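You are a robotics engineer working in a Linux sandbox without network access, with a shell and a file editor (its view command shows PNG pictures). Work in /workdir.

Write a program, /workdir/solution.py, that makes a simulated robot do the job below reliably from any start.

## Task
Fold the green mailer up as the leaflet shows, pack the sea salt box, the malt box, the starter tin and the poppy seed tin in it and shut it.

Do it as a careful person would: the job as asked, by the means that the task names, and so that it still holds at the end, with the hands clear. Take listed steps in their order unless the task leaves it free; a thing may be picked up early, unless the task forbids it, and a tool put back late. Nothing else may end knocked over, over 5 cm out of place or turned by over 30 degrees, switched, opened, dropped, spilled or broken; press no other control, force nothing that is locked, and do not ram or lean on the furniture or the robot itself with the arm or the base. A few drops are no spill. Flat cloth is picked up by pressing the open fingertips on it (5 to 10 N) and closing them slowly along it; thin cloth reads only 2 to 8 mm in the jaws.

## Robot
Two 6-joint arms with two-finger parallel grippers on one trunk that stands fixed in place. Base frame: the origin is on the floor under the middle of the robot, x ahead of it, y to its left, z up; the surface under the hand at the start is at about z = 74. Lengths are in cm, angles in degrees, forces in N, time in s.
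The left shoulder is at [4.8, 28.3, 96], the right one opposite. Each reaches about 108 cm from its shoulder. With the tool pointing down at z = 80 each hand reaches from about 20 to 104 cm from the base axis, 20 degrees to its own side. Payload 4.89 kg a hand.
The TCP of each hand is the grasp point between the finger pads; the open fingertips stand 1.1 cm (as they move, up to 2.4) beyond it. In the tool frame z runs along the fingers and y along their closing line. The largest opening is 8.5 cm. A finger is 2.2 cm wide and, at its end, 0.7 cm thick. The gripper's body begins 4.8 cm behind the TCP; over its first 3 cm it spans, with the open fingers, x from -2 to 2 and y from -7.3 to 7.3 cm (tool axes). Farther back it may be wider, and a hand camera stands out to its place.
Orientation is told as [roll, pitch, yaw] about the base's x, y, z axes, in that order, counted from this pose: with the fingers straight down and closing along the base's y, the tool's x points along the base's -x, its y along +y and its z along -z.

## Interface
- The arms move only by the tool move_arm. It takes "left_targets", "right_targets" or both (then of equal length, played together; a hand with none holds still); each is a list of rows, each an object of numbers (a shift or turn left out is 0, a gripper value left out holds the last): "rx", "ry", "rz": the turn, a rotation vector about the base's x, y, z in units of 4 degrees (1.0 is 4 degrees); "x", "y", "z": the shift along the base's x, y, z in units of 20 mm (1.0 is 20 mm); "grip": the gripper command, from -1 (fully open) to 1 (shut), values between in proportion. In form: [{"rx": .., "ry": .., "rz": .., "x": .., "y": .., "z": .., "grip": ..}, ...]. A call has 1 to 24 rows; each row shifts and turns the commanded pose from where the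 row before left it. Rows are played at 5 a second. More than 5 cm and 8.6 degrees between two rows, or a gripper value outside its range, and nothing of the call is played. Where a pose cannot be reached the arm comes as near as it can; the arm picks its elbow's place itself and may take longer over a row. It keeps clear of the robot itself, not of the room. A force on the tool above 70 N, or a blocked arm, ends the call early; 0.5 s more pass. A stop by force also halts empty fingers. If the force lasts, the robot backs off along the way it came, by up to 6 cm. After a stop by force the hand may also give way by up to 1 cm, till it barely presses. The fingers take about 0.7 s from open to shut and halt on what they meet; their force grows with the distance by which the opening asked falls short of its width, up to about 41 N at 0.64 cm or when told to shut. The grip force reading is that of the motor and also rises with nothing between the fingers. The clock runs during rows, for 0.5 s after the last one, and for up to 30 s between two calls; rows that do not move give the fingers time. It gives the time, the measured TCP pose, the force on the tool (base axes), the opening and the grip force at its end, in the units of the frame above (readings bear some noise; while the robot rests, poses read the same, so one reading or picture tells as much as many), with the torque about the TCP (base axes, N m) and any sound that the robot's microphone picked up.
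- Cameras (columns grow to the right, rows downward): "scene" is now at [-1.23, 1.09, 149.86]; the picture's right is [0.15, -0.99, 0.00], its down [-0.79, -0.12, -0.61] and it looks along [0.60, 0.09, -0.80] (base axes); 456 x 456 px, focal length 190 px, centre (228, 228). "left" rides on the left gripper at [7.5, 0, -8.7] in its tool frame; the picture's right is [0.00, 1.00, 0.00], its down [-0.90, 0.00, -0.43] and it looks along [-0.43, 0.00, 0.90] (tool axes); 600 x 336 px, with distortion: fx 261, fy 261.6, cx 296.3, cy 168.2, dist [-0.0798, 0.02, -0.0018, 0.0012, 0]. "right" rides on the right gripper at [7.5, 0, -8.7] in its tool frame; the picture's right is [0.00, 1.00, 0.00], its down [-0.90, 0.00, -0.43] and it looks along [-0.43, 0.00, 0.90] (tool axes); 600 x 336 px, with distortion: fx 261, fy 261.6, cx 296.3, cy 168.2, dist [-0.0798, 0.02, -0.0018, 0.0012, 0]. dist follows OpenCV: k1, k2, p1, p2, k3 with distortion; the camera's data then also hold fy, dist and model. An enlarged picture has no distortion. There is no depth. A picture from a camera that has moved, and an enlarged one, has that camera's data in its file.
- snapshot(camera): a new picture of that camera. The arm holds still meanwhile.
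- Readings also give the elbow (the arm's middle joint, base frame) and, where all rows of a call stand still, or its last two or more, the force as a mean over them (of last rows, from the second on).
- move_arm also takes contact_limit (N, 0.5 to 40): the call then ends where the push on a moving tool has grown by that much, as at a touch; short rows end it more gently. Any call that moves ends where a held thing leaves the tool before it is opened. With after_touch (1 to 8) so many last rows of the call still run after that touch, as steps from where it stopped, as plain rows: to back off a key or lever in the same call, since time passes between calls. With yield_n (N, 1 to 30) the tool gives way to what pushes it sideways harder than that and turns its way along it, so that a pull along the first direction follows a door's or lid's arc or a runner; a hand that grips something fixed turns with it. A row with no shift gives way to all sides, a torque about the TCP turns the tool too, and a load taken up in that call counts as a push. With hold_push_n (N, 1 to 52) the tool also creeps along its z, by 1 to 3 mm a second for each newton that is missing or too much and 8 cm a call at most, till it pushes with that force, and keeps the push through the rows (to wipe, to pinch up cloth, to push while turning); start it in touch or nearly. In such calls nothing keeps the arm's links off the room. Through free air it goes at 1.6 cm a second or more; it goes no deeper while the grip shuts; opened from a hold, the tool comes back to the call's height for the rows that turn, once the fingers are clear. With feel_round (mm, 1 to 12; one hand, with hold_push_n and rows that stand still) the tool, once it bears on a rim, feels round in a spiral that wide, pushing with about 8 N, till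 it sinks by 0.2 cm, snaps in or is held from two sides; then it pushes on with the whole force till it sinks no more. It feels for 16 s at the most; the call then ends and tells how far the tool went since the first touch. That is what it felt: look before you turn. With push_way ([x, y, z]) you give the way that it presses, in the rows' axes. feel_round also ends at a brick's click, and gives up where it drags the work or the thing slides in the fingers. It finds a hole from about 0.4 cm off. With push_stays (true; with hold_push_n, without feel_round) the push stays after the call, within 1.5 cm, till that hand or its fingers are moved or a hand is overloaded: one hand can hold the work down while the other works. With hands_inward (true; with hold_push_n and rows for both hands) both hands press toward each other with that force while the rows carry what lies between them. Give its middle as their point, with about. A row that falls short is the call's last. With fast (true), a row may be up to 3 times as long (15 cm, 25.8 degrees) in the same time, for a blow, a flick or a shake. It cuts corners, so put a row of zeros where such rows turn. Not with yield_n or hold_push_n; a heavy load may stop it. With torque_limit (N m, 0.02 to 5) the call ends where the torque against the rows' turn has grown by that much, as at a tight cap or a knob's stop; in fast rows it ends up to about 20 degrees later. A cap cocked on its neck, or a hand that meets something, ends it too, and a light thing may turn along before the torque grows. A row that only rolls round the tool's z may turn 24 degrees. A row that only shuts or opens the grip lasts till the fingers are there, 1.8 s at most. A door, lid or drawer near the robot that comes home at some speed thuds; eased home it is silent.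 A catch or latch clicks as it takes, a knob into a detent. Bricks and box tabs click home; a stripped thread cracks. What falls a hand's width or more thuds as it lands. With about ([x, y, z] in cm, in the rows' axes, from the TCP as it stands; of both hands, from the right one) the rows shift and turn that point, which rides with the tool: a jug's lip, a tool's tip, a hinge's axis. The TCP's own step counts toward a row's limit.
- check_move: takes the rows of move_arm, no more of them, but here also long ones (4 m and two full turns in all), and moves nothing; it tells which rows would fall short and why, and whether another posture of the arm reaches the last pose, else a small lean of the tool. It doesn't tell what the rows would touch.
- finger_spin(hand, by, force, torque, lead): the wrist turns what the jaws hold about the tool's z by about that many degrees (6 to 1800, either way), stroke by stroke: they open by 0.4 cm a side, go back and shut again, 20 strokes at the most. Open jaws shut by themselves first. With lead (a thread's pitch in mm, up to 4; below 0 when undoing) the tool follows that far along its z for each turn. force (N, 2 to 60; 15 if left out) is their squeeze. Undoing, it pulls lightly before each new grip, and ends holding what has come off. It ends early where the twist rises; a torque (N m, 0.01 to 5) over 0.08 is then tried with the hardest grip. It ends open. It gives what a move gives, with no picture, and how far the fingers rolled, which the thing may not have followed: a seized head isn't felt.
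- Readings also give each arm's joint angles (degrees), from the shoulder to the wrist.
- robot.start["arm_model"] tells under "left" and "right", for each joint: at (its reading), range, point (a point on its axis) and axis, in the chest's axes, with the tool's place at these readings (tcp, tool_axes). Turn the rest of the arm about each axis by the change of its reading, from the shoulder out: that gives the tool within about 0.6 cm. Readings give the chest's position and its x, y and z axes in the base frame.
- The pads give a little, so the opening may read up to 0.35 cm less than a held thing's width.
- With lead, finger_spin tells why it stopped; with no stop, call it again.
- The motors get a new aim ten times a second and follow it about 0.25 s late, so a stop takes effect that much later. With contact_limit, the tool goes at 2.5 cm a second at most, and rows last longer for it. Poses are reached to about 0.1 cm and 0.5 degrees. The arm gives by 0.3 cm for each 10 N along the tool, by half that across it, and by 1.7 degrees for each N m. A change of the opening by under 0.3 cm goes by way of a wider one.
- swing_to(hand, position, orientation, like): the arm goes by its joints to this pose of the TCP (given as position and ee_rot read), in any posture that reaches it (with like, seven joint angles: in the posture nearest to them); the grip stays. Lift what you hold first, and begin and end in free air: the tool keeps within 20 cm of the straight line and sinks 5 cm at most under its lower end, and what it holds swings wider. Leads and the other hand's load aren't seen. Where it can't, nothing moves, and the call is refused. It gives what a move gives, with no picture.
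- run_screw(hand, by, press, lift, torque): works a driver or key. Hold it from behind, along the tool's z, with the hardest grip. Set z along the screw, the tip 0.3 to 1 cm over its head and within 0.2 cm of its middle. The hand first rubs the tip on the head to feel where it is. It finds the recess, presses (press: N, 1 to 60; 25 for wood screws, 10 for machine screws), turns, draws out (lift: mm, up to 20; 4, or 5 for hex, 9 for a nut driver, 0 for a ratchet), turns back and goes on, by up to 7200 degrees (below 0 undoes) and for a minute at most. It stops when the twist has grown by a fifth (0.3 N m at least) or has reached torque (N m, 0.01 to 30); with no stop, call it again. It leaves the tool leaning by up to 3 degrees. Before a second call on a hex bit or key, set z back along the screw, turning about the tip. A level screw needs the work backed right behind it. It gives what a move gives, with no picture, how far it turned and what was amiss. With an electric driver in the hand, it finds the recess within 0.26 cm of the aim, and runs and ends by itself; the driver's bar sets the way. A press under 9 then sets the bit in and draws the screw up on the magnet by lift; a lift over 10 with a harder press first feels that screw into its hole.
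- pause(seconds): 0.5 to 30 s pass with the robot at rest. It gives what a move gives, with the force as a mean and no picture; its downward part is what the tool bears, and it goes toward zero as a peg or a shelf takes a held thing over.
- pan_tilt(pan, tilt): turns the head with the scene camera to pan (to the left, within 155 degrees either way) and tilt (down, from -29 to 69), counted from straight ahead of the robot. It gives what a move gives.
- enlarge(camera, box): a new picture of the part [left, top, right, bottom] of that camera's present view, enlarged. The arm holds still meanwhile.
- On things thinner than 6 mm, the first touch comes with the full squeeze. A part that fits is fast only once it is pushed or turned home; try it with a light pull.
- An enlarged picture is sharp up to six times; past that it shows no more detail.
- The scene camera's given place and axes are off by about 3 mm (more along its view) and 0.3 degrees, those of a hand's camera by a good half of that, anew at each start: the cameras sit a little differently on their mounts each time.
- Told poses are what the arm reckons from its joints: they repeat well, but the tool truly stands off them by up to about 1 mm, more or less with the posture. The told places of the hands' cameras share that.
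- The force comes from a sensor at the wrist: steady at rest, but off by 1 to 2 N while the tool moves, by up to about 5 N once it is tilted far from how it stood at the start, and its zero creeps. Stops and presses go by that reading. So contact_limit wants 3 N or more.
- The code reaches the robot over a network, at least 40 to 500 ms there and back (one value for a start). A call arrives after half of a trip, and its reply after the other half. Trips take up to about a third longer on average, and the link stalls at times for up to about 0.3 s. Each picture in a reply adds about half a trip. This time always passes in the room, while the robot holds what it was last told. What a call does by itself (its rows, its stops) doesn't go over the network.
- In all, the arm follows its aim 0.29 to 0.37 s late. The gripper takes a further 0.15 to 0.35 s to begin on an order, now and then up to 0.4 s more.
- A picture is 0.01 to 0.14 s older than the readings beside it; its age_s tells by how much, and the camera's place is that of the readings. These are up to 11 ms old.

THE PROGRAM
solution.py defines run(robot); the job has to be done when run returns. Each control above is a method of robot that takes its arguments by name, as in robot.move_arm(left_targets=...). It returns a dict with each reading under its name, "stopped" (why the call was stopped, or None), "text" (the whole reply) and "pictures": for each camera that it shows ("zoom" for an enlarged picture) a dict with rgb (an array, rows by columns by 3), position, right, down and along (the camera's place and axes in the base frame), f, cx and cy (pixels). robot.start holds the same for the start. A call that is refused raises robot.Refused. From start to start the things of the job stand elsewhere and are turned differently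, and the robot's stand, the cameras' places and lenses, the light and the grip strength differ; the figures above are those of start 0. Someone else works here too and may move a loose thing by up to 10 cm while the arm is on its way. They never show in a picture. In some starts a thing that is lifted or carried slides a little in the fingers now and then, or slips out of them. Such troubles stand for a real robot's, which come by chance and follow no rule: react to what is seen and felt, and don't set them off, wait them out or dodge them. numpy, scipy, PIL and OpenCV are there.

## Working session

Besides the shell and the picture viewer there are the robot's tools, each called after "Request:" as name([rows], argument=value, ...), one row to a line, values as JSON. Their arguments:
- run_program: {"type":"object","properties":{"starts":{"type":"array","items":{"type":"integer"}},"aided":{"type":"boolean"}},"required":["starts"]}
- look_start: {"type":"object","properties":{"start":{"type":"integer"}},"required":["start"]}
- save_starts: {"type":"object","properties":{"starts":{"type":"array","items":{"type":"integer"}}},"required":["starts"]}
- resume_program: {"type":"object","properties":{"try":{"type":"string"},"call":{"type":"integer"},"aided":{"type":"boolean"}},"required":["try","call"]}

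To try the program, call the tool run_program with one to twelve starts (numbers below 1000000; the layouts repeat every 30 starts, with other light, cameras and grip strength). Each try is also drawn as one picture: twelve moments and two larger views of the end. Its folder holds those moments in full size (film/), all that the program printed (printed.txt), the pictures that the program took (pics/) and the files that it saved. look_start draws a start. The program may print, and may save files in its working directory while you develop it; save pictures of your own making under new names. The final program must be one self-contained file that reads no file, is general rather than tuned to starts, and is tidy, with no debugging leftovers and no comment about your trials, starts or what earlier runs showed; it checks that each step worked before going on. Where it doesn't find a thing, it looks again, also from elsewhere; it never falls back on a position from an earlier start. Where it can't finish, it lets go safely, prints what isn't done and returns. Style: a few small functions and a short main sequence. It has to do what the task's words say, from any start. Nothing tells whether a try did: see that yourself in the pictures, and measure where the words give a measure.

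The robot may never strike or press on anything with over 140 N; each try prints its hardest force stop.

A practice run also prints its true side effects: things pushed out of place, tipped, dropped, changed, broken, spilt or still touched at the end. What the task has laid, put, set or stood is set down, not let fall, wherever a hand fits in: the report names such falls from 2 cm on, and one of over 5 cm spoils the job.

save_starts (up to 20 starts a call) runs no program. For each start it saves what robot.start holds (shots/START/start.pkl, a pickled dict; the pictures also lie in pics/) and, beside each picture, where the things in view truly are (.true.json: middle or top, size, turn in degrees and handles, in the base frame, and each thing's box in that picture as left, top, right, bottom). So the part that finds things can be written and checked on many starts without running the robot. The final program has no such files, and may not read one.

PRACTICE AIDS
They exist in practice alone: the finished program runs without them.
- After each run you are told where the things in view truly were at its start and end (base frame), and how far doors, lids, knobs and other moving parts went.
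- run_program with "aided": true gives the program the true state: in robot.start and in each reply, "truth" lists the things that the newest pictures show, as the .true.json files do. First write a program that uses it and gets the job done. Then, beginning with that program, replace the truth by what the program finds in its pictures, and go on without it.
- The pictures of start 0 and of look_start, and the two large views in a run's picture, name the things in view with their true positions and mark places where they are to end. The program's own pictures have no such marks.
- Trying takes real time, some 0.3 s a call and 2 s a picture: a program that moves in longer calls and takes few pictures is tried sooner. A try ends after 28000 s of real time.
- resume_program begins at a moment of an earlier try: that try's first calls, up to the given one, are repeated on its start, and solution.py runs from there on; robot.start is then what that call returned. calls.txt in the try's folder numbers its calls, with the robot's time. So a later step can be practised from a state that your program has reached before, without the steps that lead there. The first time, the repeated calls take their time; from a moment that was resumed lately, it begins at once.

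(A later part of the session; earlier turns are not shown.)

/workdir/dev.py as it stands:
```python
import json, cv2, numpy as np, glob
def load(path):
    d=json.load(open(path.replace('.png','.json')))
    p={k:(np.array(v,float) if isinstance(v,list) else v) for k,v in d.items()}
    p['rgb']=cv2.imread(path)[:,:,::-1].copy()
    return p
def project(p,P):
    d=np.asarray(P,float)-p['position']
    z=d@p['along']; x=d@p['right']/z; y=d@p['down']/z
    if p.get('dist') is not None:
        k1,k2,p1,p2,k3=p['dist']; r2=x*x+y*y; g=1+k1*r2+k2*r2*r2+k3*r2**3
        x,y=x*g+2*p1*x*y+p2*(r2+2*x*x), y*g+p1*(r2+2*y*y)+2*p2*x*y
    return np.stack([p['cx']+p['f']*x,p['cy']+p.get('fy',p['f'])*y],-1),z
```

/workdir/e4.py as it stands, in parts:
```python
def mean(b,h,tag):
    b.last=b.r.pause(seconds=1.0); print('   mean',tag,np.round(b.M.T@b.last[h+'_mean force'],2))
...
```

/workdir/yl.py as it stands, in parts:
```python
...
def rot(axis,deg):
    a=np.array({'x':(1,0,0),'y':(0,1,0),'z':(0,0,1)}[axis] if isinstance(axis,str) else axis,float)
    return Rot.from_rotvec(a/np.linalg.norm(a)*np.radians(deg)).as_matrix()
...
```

```bash
cd /workdir && cat kin.py ov.py rect.py montage.py; ls shots/0 shots/0/pics; cat shots/0/pics/000_scene.json; echo; python3 -c "
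import json
d=json.load(open('shots/0/pics/000_scene.true.json'))
for t in d['things']: print(t)
" | cut -c1-260
```

```text
import pickle,numpy as np
from yl import *
S=pickle.load(open('/workdir/shots/13/start.pkl','rb'))
class Arm:
    def __init__(s,h,S=S):
        m=S['arm_model'][h]; I=[0,1,3,4,5,6]
        s.at=np.array(m['at'])[I]; s.rng=np.array(m['range'])[I]; s.pt=np.array(m['point'])[I]+(0,0,96); s.ax=np.array(m['axis'])[I]
        s.p=np.array(m['tcp'])+(0,0,96); s.R=np.array(m['tool_axes']).T; s.q=s.at.copy()
    def fk(s,q):
        R=np.eye(3); t=np.zeros(3); P=[]; A=[]
        for p,a,d in zip(s.pt,s.ax,q-s.at):
            P.append(R@p+t); A.append(R@a); r=rot(a,d); t=R@(p-r@p)+t; R=R@r
        return R@s.p+t,R@s.R,np.array(P),np.array(A)
    def ik(s,p,R):
        q=s.q.copy()
        for i in range(60):
            x,Q,P,A=s.fk(q); e=np.r_[p-x,np.radians(rvec(R@Q.T))*30]
            if np.linalg.norm(e)<0.01: break
            J=np.c_[np.cross(A,x-P),A*30].T
            d=np.degrees(J.T@np.linalg.solve(J@J.T+0.5*np.eye(6),e)); q=np.clip(q+d*min(1,10/abs(d).max()),*s.rng.T)
        s.q=q; s.P=P
        return np.linalg.norm(e)
class Mock:
    """dry run: kinematics only"""
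    class Refused(Exception): pass
    def __init__(s):
        s.arm={h:Arm(h) for h in HANDS}; s.cmd={h:(a.p.copy(),a.R.copy()) for h,a in s.arm.items()}; s.w={h:8.5 for h in HANDS}; s.log={h:[] for h in HANDS}; s.start=s.reply(); s.hook=None
    def reply(s):
        r={'stopped':None,'text':'','clock':0}
        for h,(p,R) in s.cmd.items(): r.update({h+'_position':p,h+'_ee_rot':Rot.from_matrix(R@R0.T).as_euler('xyz',degrees=True),h+'_width':s.w[h],h+'_wrist_force':[0,0,0]})
        return r
    def move_arm(s,**kw):
        n=len(kw.get('left_targets') or kw.get('right_targets'))
        for i in range(n):
            for h in HANDS:
                if h+'_targets' not in kw: continue
                r=kw[h+'_targets'][i]; p,R=s.cmd[h]; d=2*vec(*[r.get(k,0) for k in 'xyz']); w=4*vec(*[r.get('r'+k,0) for k in 'xyz'])
                assert np.linalg.norm(d)<=5 and np.linalg.norm(w)<=8.6,(d,w)
                if 'contact_limit' in kw: d=d*0.5
                s.cmd[h]=(p+d,rmat(w)@R)
                if 'grip' in r: s.w[h]=(1-r['grip'])*4.25
                e=s.arm[h].ik(*s.cmd[h]); s.log[h].append((e,*s.arm[h].q))
            if s.hook: s.hook()
        r=s.reply()
        if 'contact_limit' in kw: r['stopped']='as much as was asked'
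        return r
    def pause(s,**kw): return s.reply()
    def report(s,tag):
        o=[]
        for h in HANDS:
            L=np.array(s.log[h]); s.log[h]=[]
            if not len(L): continue
            q=L[:,1:]; rng=s.arm[h].rng; w=[]
            if L[:,0].max()>0.1: w.append(f'ERR {L[:,0].max():.1f}')
            if q[:,2].min()<30: w.append(f'elbow {q[:,2].min():.0f}')
            if abs(q[:,4]).min()<25 or abs(q[:,4]).max()>155: w.append(f'j5 {q[:,4].min():.0f}..{q[:,4].max():.0f}')
            for j in (0,1,3,5):
                if (q[:,j]-rng[j,0]).min()<10 or (rng[j,1]-q[:,j]).min()<10: w.append(f'j{j} {q[:,j].min():.0f}..{q[:,j].max():.0f}')
            if w: o.append(h+': '+' '.join(w))
        if o: print(tag,o)
def dry(x,y=0,yaw=-90):
    m=Mock(); b=Bot(m); b.o=vec(x,y,74); b.M=rot('z',yaw)
    b.look=lambda tag,*a,**k:m.report(f'x={x} y={y} {tag}'); b.st=lambda tag,*a:m.report(f'x={x} y={y} {tag}')
    return m,b
import sys,numpy as np,cv2
from clr import *
from dev import load,project
def overlay(png,o,yaw,A,out,scale=2,pts=(),crop=None):
    p=load(png); im=cv2.resize(cv2.imread(png),None,fx=scale,fy=scale,interpolation=cv2.INTER_CUBIC); M=rot('z',yaw); T=frames(A)
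    for k,(R,t) in T.items():
        P=np.array(PAN[k][3],float); P=np.concatenate([np.linspace(a,b,6) for a,b in zip(P,np.roll(P,-1,0))]); P=np.c_[P,np.full(len(P),0.15)]
        uv,z=project(p,(P@R.T+t)@M.T+o)
        if (z>1).all() and abs(uv).max()<1500: cv2.polylines(im,[np.int32(np.round((uv+0.5)*scale*16-8))],True,(0,255,255),1,cv2.LINE_AA,4)
    for q in pts:
        uv,z=project(p,np.array([q])@M.T+o); cv2.circle(im,tuple(np.int32((uv[0]+0.5)*scale)),2,(0,0,255),-1)
    if crop: im=im[crop[1]*scale:crop[3]*scale,crop[0]*scale:crop[2]*scale]
    cv2.imwrite(out,im)
import sys,numpy as np,cv2
from dev import *
def rect(p,x0=50,x1=115,y0=-50,y1=50,s=10,z=74):
    X,Y=np.meshgrid(np.arange(x1,x0,-1/s),np.arange(y1,y0,-1/s),indexing='ij')
    uv=project(p,np.stack([X,Y,0*X+z],-1).reshape(-1,3))[0].reshape(*X.shape,2).astype(np.float32)
    im=cv2.remap(p['rgb'],uv[...,0],uv[...,1],cv2.INTER_CUBIC)
    for x in range(x0,x1,5): cv2.line(im,(0,int((x1-x)*s)),(12,int((x1-x)*s)),(255,0,0)); cv2.putText(im,str(x),(14,int((x1-x)*s)+4),0,0.35,(255,0,0))
    for y in range(y0,y1,10): cv2.line(im,(int((y1-y)*s),0),(int((y1-y)*s),12),(255,0,0)); cv2.putText(im,str(y),(int((y1-y)*s)-8,24),0,0.35,(255,0,0))
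    return im
if __name__=='__main__':
    ims=[rect(load(f),45,120,-70,70,3.5) for f in sys.argv[2:]]
    while len(ims)%2: ims.append(ims[0]*0)
    cv2.imwrite(sys.argv[1],np.vstack([np.hstack(ims[i:i+2]) for i in range(0,len(ims),2)])[...,::-1])
import sys, cv2, numpy as np
def montage(files,out,cols,scale=1.0,labels=None):
    ims=[cv2.imread(f) if isinstance(f,str) else f for f in files]
    ims=[cv2.resize(i,None,fx=scale,fy=scale,interpolation=cv2.INTER_AREA if scale<1 else cv2.INTER_CUBIC) for i in ims]
    h=max(i.shape[0] for i in ims); w=max(i.shape[1] for i in ims)
    rows=(len(ims)+cols-1)//cols
    M=np.zeros((rows*h,cols*w,3),np.uint8)
    for k,i in enumerate(ims):
        r,c=divmod(k,cols); M[r*h:r*h+i.shape[0],c*w:c*w+i.shape[1]]=i
        lab=labels[k] if labels else (files[k][-22:] if isinstance(files[k],str) else str(k))
        cv2.putText(M,lab,(c*w+3,r*h+14),0,0.45,(0,0,0),3);cv2.putText(M,lab,(c*w+3,r*h+14),0,0.45,(0,255,255),1)
    cv2.imwrite(out,M)
if __name__=='__main__':
    montage(sys.argv[4:],sys.argv[1],int(sys.argv[2]),float(sys.argv[3]))
shots/0:
pics
start.pkl

shots/0/pics:
000_left.json
000_left.png
000_left.true.json
000_right.json
000_right.png
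000_right.true.json
000_scene.json
000_scene.png
000_scene.true.json
{"position": [-1.23, 1.09, 149.86], "right": [0.1465, -0.9892, 0.0], "down": [-0.7867, -0.1165, -0.6062], "along": [0.5997, 0.0888, -0.7953], "f": 189.6, "cx": 228.0, "cy": 228.0, "age_s": 0.044}
{'name': 'green mailer', 'centre': [77.4, -2.9, 74.1], 'size': [18.6, 10.8, 0.3], 'yaw': -37.0, 'tilt': 0, 'foot_top_z': [74.0, 74.3], 'box': [237, 189, 273, 215]}
{'name': 'sea salt box', 'centre': [69.2, 24.1, 74.9], 'size': [5.8, 3.8, 1.9], 'yaw': -160.0, 'tilt': 0, 'foot_top_z': [74.0, 75.9], 'box': [201, 200, 209, 211]}
{'name': 'green mailer inside', 'top': [77.6, -2.6, 74.3], 'size': [14.2, 8.1], 'yaw': -37.0}
{'name': 'malt box', 'centre': [67.5, -29.8, 74.9], 'size': [5.8, 3.8, 1.9], 'yaw': 172.0, 'tilt': 0, 'foot_top_z': [74.0, 75.9], 'box': [302, 213, 311, 225]}
{'name': 'starter tin', 'centre': [86.3, 27.5, 74.9], 'size': [4.9, 4.9, 1.9], 'yaw': 69.0, 'tilt': 0, 'foot_top_z': [74.0, 75.9]}
{'name': 'poppy seed tin', 'centre': [83.0, -29.1, 74.9], 'size': [4.9, 4.9, 1.9], 'yaw': 25.0, 'tilt': 0, 'foot_top_z': [74.0, 75.9], 'box': [297, 194, 307, 202]}
{'name': 'green mailer left inner wall', 'centre': [62.1, 8.6, 74.1], 'handles': [[60.3, 9.9, 74.1]], 'moves': 'turns', 'axis': [0.6, 0.8, 0.0], 'pivot': [64.5, 6.8, 74.1], 'now': 0.0, 'shut_open': [90.0, 0.0], 'box': [221, 211, 242, 227]}
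{'name': 'green mailer left wall top', 'centre': [64.7, 6.6, 74.1], 'moves': 'turns', 'axis': [0.6, 0.8, 0.0], 'pivot': [65.0, 6.3, 74.1], 'now': -0.0, 'shut_open': [90.0, 0.0]}
{'name': 'green mailer left back ear', 'centre': [73.3, 10.6, 74.1], 'handles': [[71.6, 11.4, 74.1]], 'moves': 'turns', 'axis': [0.6, 0.8, 0.0], 'pivot': [75.3, 9.3, 74.1], 'now': 0.0, 'shut_open': [90.0, 0.0], 'box': [225, 199, 236, 208]}
{'name': 'green mailer left outer wall', 'centre': [67.5, 4.5, 74.1], 'moves': 'turns', 'axis': [0.6, 0.8, 0.0], 'pivot': [69.9, 2.7, 74.1], 'now': -0.0, 'shut_open': [90.0, 0.0], 'box': [229, 204, 251, 221]}
{'name': 'blue handle', 'centre': [70.9, 46.0, 77.0], 'size': [3.4, 3.4, 6.0], 'yaw': 0.0, 'tilt': 0, 'foot_top_z': [74.0, 80.0], 'box': [162, 191, 170, 202]}
{'name': 'green mailer left lid wing', 'centre': [79.1, 16.8, 74.1], 'handles': [[78.0, 19.0, 74.1]], 'moves': 'turns', 'axis': [0.6, 0.8, 0.0], 'pivot': [80.7, 15.3, 74.1], 'now': 0.0, 'shut_open': [90.0, 0.0], 'box': [214, 190, 230, 199]}
{'name': 'blue t-shirt', 'centre': [74.7, -63.5, 76.2], 'corners': [[74.4, -54.0, 75.6], [64.1, -66.6, 75.0], [80.3, -75.1, 74.5], [85.8, -61.7, 75.5]], 'top_z': 80.5, 'own_corners': [[79.8, -61.2, 74.3], [74.3, -64.1, 74.2], [71.5, -57.3, 74.1], [79.1, -75.0,
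{'name': 'green mailer left front ear', 'centre': [63.3, -2.7, 74.1], 'handles': [[62.1, -1.3, 74.1]], 'moves': 'turns', 'axis': [0.6, 0.8, 0.0], 'pivot': [65.1, -4.3, 74.1], 'now': -0.0, 'shut_open': [90.0, 0.0], 'box': [247, 215, 260, 224]}
{'name': 'green mailer right front ear', 'centre': [81.5, -16.3, 74.1], 'handles': [[83.2, -17.1, 74.1]], 'moves': 'turns', 'axis': [-0.6, -0.8, 0.0], 'pivot': [79.5, -15.1, 74.1], 'now': -0.0, 'shut_open': [90.0, 0.0], 'box': [274, 194, 284, 203]}
{'name': 'red handle', 'centre': [80.9, 45.0, 77.0], 'size': [3.4, 3.4, 6.0], 'yaw': 0.0, 'tilt': 0, 'foot_top_z': [74.0, 80.0], 'box': [170, 180, 177, 190]}
```

View /workdir/shots/0/pics/000_scene.png

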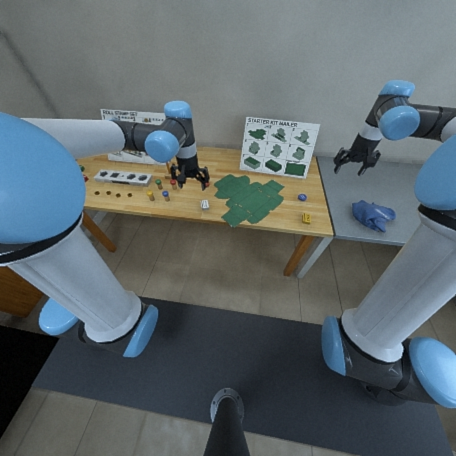

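```bash
cd /workdir && ls runs | tail -52 | tr '\n' ' '; ls runs/017_start13/pics runs/049_start13/pics | head -60; python3 - <<'E'
import pickle
S=pickle.load(open('shots/0/start.pkl','rb'))
print(S.keys()); print(S['text'][:1500] if 'text' in S else '')
for k,p in S['pictures'].items(): print(k,{a:(b if a!='rgb' else b.shape) for a,b in p.items()})
E
```

```text
003_start0 004_start0 005_start13 006_start13 007_start13 008_start13 009_start13 010_start13 011_start13 012_start13 013_start13 014_start13 015_start13 016_start0 016_start13 017_start13 018_start13 019_start13 020_start13 021_start13 022_start13 023_start13 024_start13 025_start13 026_start13 027_start13 028_start13 029_start13 030_start13 031_start13 032_start13 033_start13 034_start13 035_start13 036_start13 037_start13 038_start13 039_start13 040_start13 041_start13 042_start13 043_start13 044_start13 045_start13 046_start13 047_start13 048_start13 049_start13 runs/017_start13/pics:
000_left.json
000_left.png
000_right.json
000_right.png
000_scene.json
000_scene.png
001_zoom.json
001_zoom.png
009_zoom.json
009_zoom.png
016_zoom.json
016_zoom.png
024_zoom.json
024_zoom.png
034_right.json
034_right.png
036_right.json
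036_right.png
038_right.json
038_right.png
041_zoom.json
041_zoom.png
046_zoom.json
046_zoom.png
049_zoom.json
049_zoom.png
051_zoom.json
051_zoom.png
054_zoom.json
054_zoom.png
056_zoom.json
056_zoom.png

runs/049_start13/pics:
301_zoom.json
301_zoom.png
303_scene.json
303_scene.png
304_zoom.json
304_zoom.png
307_zoom.json
307_zoom.png
309_zoom.json
309_zoom.png
311_zoom.json
311_zoom.png
314_zoom.json
314_zoom.png
316_zoom.json
316_zoom.png
319_zoom.json
319_zoom.png
322_zoom.json
322_zoom.png
dict_keys(['stopped', 'text', 'clock', 'left_position', 'left_ee_rot', 'left_wrist_force', 'left_moment', 'left_width', 'left_gripper_force', 'left_joint angles', 'left_elbow', 'right_position', 'right_ee_rot', 'right_wrist_force', 'right_moment', 'right_width', 'right_gripper_force', 'right_joint angles', 'right_elbow', 'chest position', 'chest axes', 'head pan, tilt', 'pictures', 'arm_model'])
clock: 0.0
left_position: [56.78, 24.2, 98.43]
left_ee_rot: [-0.1, -0.1, 0.0]
left_wrist_force: [0.0, 0.0, 0.0]
left_moment: [0.0, 0.0, 0.0]
left_width: 8.5
left_gripper_force: 0.0
left_joint angles: [4.9, 8.2, 0.0, 105.0, 113.3, 89.9, 4.9]
left_elbow: [12.01, 40.79, 138.11]
right_position: [70.73, -38.09, 102.24]
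right_ee_rot: [-0.1, 0.0, 0.0]
right_wrist_force: [0.0, 0.0, 0.0]
right_moment: [0.0, 0.0, 0.0]
right_width: 8.5
right_gripper_force: 0.0
right_joint angles: [-8.4, 21.2, 0.0, 82.4, 103.6, 90.1, -8.5]
right_elbow: [21.31, -43.59, 135.61]
chest position: [-0.0, -0.02, 96.0]
chest axes: [[1.0, 0.0, 0.0], [0.0, 1.0, 0.0], [0.0, 0.0, 1.0]]
head pan, tilt: [8.4, 52.7]
scene {'position': array([ -1.23,   1.09, 149.86]), 'right': array([ 0.1465, -0.9892,  0.    ]), 'down': array([-0.7867, -0.1165, -0.6062]), 'along': array([ 0.5997,  0.0888, -0.7953]), 'f': 189.6, 'cx': 228.0, 'cy': 228.0, 'age_s': 0.044, 'rgb': (456, 456, 3)}
right {'position': array([ 63.23, -38.09, 110.99]), 'right': array([ 0.0017,  1.    , -0.0041]), 'down': array([9.017e-01, 2.000e-04, 4.322e-01]), 'along': array([ 0.4322, -0.0044, -0.9017]), 'f': 261.0, 'cx': 296.3, 'cy': 168.2, 'fy': 261.6, 'dist': array([-0.0798,  0.02  , -0.0018,  0.0012,  0.    ]), 'model': 'radial', 'age_s': 0.031, 'rgb': (336, 600, 3)}
left {'position': array([ 49.24,  24.35, 107.16]), 'right': array([ 0.0014,  1.    , -0.0033]), 'down': array([9.016e-01, 1.000e-04, 4.327e-01]), 'along': array([ 0.4327, -0.0036, -0.9015]), 'f': 261.0, 'cx': 296.3, 'cy': 168.2, 'fy': 261.6, 'dist': array([-0.0798,  0.02  , -0.0018,  0.0012,  0.    ]), 'model': 'radial', 'age_s': 0.041, 'rgb': (336, 600, 3)}
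```

```bash
cd /workdir && python3 montage.py v/m.png 3 0.8 runs/017_start13/pics/024_zoom.png runs/017_start13/pics/034_right.png runs/017_start13/pics/046_zoom.png runs/049_start13/pics/301_zoom.png runs/049_start13/pics/322_zoom.png shots/0/pics/000_left.png; cat runs/049_start13/pics/322_zoom.json; python3 -c "
import cv2;print(cv2.imread('runs/049_start13/pics/322_zoom.png').shape)"
```

```text
{"position": [-0.18, 0.61, 151.5], "right": [0.0726, -0.9974, 0.0], "down": [-0.6529, -0.0475, -0.756], "along": [0.754, 0.0549, -0.6546], "f": 986.1, "cx": 177.0, "cy": 177.0, "age_s": 0.053}(456, 456, 3)
```

View /workdir/v/m.png

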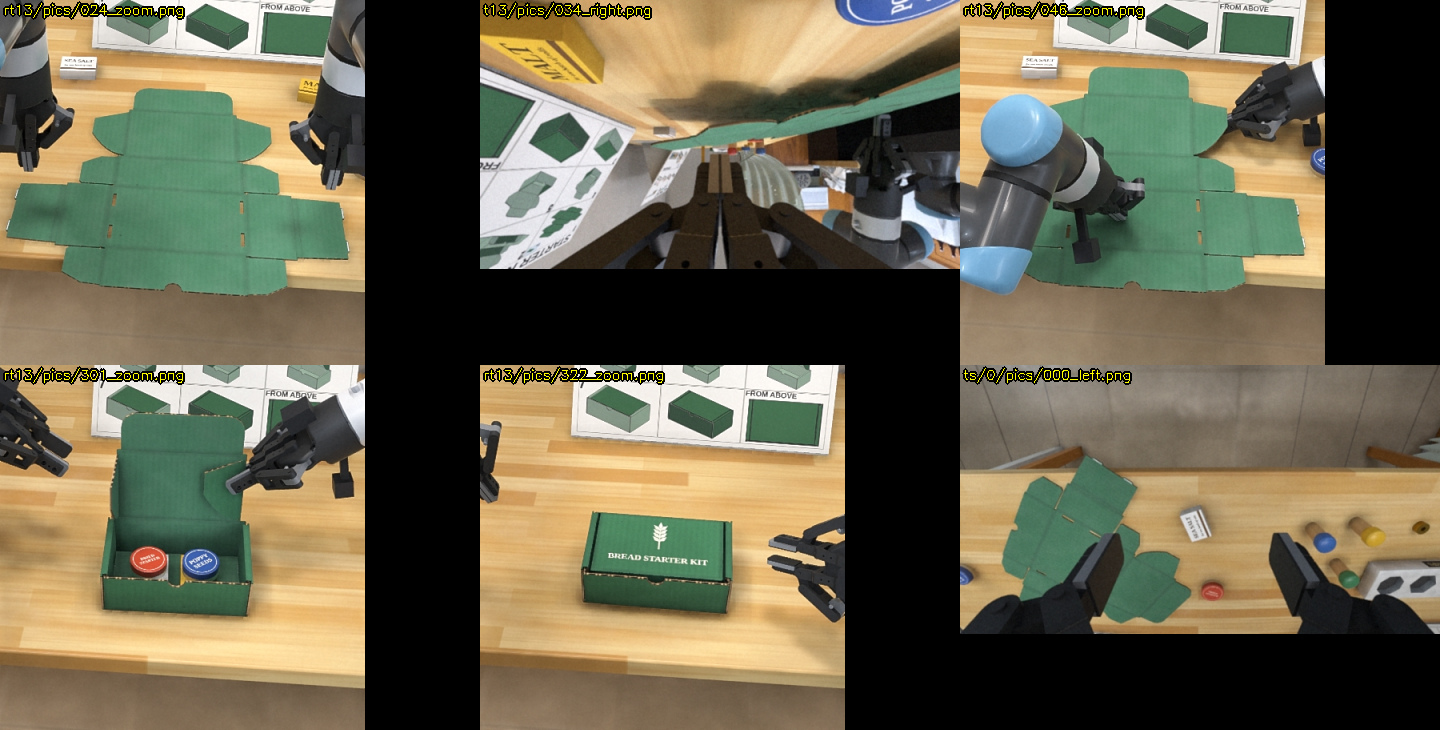

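```bash
cd /workdir
python3 - <<'E'
import json,glob,pickle,numpy as np
names=set()
for s in range(30):
    T={}
    for c in('scene','left','right'):
        for t in json.load(open(f'shots/{s}/pics/000_{c}.true.json'))['things']: T[t['name']]=t
    names|={n for n in T if 'mailer' not in n}
    m=T['green mailer']; S=pickle.load(open(f'shots/{s}/start.pkl','rb'))
    f=lambda n:(f"{T[n]['centre'][0]:.0f},{T[n]['centre'][1]:.0f}"+(f"/{T[n]['yaw']%180:.0f}" if 'box' in n else '')) if n in T else '?'
    st=sorted([(round(t['centre'][1]),round(t['centre'][0])) for n,t in T.items() if 'handle' in n])[:2]
    print(s,m['centre'][:2],m['yaw'],m['foot_top_z'][0],'|',*[f(n) for n in('sea salt box','starter tin','malt box','poppy seed tin')],'|',[(x,y) for y,x in st],np.round(S['left_position']).astype(int),np.round(S['right_position']).astype(int))
print(names)
E
```

```text
0 [77.4, -2.9] -37.0 74.0 | 69,24/20 86,28 68,-30/172 83,-29 | [(81, 45), (71, 46)] [57 24 98] [ 71 -38 102]
1 [76.0, 1.8] -56.0 74.0 | 84,37/141 75,37 98,-18/30 76,-28 | [(71, 46)] [ 53  27 105] [ 57 -17 102]
2 [72.8, 5.4] -79.0 74.0 | 74,38/98 101,27 90,-14/179 94,-24 | [(81, 55), (71, 56)] [ 69  29 104] [ 40 -59 104]
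3 [84.8, 6.6] 107.0 74.0 | 81,36/48 100,38 81,-30/71 80,-20 | [(76, 51)] [ 59  30 102] [ 54 -15 104]
4 [75.7, 7.0] -95.0 74.0 | 95,35/81 71,38 68,-25/5 84,-14 | [(81, 55), (71, 56)] [ 58  38 102] [ 52 -20 107]
5 [75.9, 2.0] -75.0 74.0 | 84,36/9 87,26 96,-16/5 68,-27 | [(81, 45), (71, 46)] [ 68  36 101] [ 54 -16  98]
6 [76.6, -12.7] -56.0 74.0 | 72,14/76 85,15 100,-34/43 76,-41 | [(81, 35), (71, 36)] [55 13 99] [ 50 -33 106]
7 [78.5, 11.4] -117.0 74.0 | 91,44/163 77,36 67,-20/90 77,-15 | [(71, 56)] [56 29 98] [ 58 -21 108]
8 [80.4, -3.9] -169.0 74.0 | 74,33/38 66,34 66,-22/136 67,-31 | [(71, 46)] [52 20 98] [ 64 -31  99]
9 [72.9, 5.7] -61.0 74.0 | 90,36/70 73,37 90,-38/33 75,-20 | [(81, 45), (71, 46)] [ 70  37 101] [ 52 -21 106]
10 [85.6, 6.6] 125.0 74.0 | 94,28/15 77,34 96,-39/151 82,-43 | [(76, 41)] [ 50  25 107] [ 67 -33 101]
11 [74.5, -0.6] -119.0 74.0 | 86,24/169 70,34 76,-31/50 84,-29 | [] [ 68  23 101] [ 69 -26 100]
12 [75.8, -6.8] -73.0 74.0 | 90,32/163 86,21 93,-23/79 104,-22 | [] [ 52  22 100] [ 71 -28 102]
13 [73.3, -0.8] -92.0 74.0 | 98,17/93 74,34 95,-21/78 79,-27 | [] [ 53  17 101] [ 65 -21  98]
14 [73.2, 3.8] -96.0 74.0 | 74,35/108 82,35 74,-25/87 86,-33 | [(81, 45), (71, 46)] [ 58  23 100] [ 41 -60  98]
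15 [74.9, -10.8] -111.0 74.0 | 86,19/160 69,27 73,-38/157 101,-38 | [] [ 55  11 101] [ 69 -34 103]
16 [73.5, -5.9] -101.0 74.0 | 95,11/92 92,27 69,-40/115 92,-35 | [(71, 36), (70, 44)] [ 53  19 100] [ 55 -31 108]
17 [72.4, -7.9] -62.0 74.0 | 85,21/119 73,24 98,-27/47 74,-36 | [(81, 35), (71, 36)] [ 61  27 100] [ 60 -28 100]
18 [76.7, 4.2] -57.0 74.0 | 73,33/118 78,43 68,-15/101 75,-26 | [(71, 51)] [54 30 99] [ 68 -18 103]
19 [72.4, 3.3] -94.0 74.0 | 84,29/42 76,33 65,-25/177 87,-34 | [(81, 45), (71, 46)] [ 70  40 105] [ 65 -32 107]
20 [76.1, -5.8] -115.0 74.0 | 72,31/51 90,23 87,-36/171 101,-34 | [(86, 40), (76, 41)] [68 31 97] [ 65 -30 103]
21 [85.7, -5.0] 73.0 74.0 | 75,26/34 87,38 88,-38/120 72,-32 | [(81, 45), (71, 46)] [ 67  22 102] [ 61 -32  99]
22 [72.0, -8.6] -97.0 74.0 | 85,26/73 94,11 89,-40/73 69,-42 | [(71, 36)] [ 55  11 102] [ 54 -34 104]
23 [73.6, -1.4] -115.0 74.0 | 80,26/60 91,23 76,-28/155 86,-37 | [(71, 41)] [ 52  22 101] [ 64 -32 108]
24 [87.2, 2.8] 71.0 74.0 | 87,33/88 70,32 75,-23/98 89,-35 | [(86, 40), (76, 41)] [72 34 99] [ 59 -25  99]
25 [72.3, -3.4] -113.0 74.0 | 88,25/89 71,30 95,-38/83 68,-36 | [(71, 46)] [ 57  25 102] [ 61 -23 100]
26 [76.0, -4.7] -45.0 74.0 | 73,17/142 67,43 69,-31/5 82,-35 | [(81, 50), (71, 51)] [ 66  32 102] [ 68 -40 100]
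27 [82.5, 7.1] 58.0 74.0 | 85,31/159 79,39 91,-29/139 76,-28 | [(76, 51), (75, 60)] [ 61  37 104] [ 71 -22  99]
28 [74.0, -5.9] -97.0 74.0 | 76,23/45 66,19 67,-32/32 83,-36 | [] [ 54  13 101] [ 67 -28 105]
29 [71.7, -2.0] -108.0 74.0 | 84,25/98 66,22 86,-37/107 76,-37 | [] [ 59  16 103] [ 70 -32 102]
{'starter tin', 'green handle', 'blue t-shirt', 'poppy seed tin', 'malt box', 'carrying post', 'yellow handle', 'small stand', 'sea salt box', 'blue handle', 'red handle'}
```

```bash
cd /workdir && python3 - <<'E'
import json,numpy as np,cv2
from dev import *
from yl import rot
rows={}
def samp(p,P):
    uv,z=project(p,P); ok=(z>1)&(uv[:,0]>1)&(uv[:,1]>1)&(uv[:,0]<p['rgb'].shape[1]-2)&(uv[:,1]<p['rgb'].shape[0]-2)
    if ok.mean()<0.5: return None
    i=np.round(uv[ok]-0.5).astype(int); return np.median(p['rgb'][i[:,1],i[:,0]],0)
rng=np.random.default_rng(0)
for s in range(30):
    T={}
    for c in('scene','left','right'):
        for t in json.load(open(f'shots/{s}/pics/000_{c}.true.json'))['things']: T[t['name']]=t
    m=T['green mailer']; M=rot('z',m['yaw'])
    for c in('scene','left','right'):
        p=load(f'shots/{s}/pics/000_{c}.png'); seen={t['name']:t for t in json.load(open(f'shots/{s}/pics/000_{c}.true.json'))['things']}
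        if 'green mailer' in seen:
            g=samp(p,np.c_[rng.uniform(-8,8,200),rng.uniform(-8,20,200),np.zeros(200)]@M.T+m['centre'])
            if g is not None: rows.setdefault('card',[]).append(g)
        w=samp(p,np.c_[rng.uniform(68,95,400),m['centre'][1]+rng.choice([-1,1],400)*rng.uniform(24,34,400),np.full(400,74)])
        if w is not None: rows.setdefault('wood',[]).append(w)
        if c!='scene':
          for n in('sea salt box','malt box','starter tin','poppy seed tin'):
            if n in seen and 'box' in seen[n]:
                g=samp(p,np.c_[rng.uniform(-1.6,1.6,(100,2)),np.full(100,0.95)]+seen[n]['centre'])
                if g is not None: rows.setdefault(n,[]).append(g)
for k,v in rows.items():
    v=np.array(v); h=cv2.cvtColor(v[None].astype(np.float32)/255,cv2.COLOR_RGB2HSV)[0]; h[:,0]=(h[:,0]+60)%360-60
    q=lambda a:np.round(np.percentile(a,[3,15,50,85,97]),2)
    print(k,len(v),'H',q(h[:,0]),'S',q(h[:,1]),'V',q(h[:,2]),'s',q((v[:,1]-v[:,0])/(v[:,1]+v[:,0]+20)))
for s in (0,2,9):
  for t in json.load(open(f'shots/{s}/pics/000_scene.true.json'))['things']+json.load(open(f'shots/{s}/pics/000_left.true.json'))['things']:
    if t['name'] in('carrying post','small stand'): print(s,t)
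E
python3 montage.py v/m.png 3 0.85 shots/{2,6,9,17,20,22}/pics/000_left.png
```

```text
card 89 H [ 98.23 136.22 142.98 147.38 154.69] S [0.12 0.32 0.35 0.37 0.38] V [0.25 0.42 0.48 0.54 0.59] s [0.03 0.17 0.19 0.2  0.21]
wood 80 H [32.16 33.47 35.31 36.88 38.54] S [0.41 0.43 0.47 0.5  0.52] V [0.66 0.7  0.81 0.9  0.94] s [-0.12 -0.11 -0.1  -0.09 -0.08]
sea salt box 46 H [  0.    11.87  27.99  50.19 212.44] S [0.02 0.02 0.06 0.09 0.14] V [0.17 0.73 0.82 0.92 1.  ] s [-0.04 -0.03 -0.01 -0.    0.01]
starter tin 38 H [ 5.95  7.99  9.25 10.79 34.76] S [0.25 0.6  0.65 0.7  0.72] V [0.19 0.64 0.74 0.8  0.89] s [-0.4  -0.4  -0.35 -0.31 -0.06]
malt box 40 H [35.94 39.2  41.59 43.75 45.19] S [0.46 0.63 0.67 0.7  0.74] V [0.35 0.66 0.8  0.88 0.92] s [-0.14 -0.12 -0.11 -0.09 -0.07]
poppy seed tin 37 H [222.55 223.19 224.8  227.84 232.96] S [0.29 0.35 0.45 0.51 0.57] V [0.49 0.55 0.6  0.67 0.74] s [0.03 0.05 0.09 0.11 0.12]
9 {'name': 'carrying post', 'centre': [91.4, 51.0, 80.8], 'size': [5.4, 1.6, 12.4], 'yaw': -90.0, 'tilt': 0, 'foot_top_z': [74.6, 87.0], 'box': [139, 215, 149, 230]}
9 {'name': 'carrying post', 'centre': [91.4, 51.0, 80.8], 'size': [5.4, 1.6, 12.4], 'yaw': -90.0, 'tilt': 0, 'foot_top_z': [74.6, 87.0], 'box': [375, 236, 406, 297]}
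```

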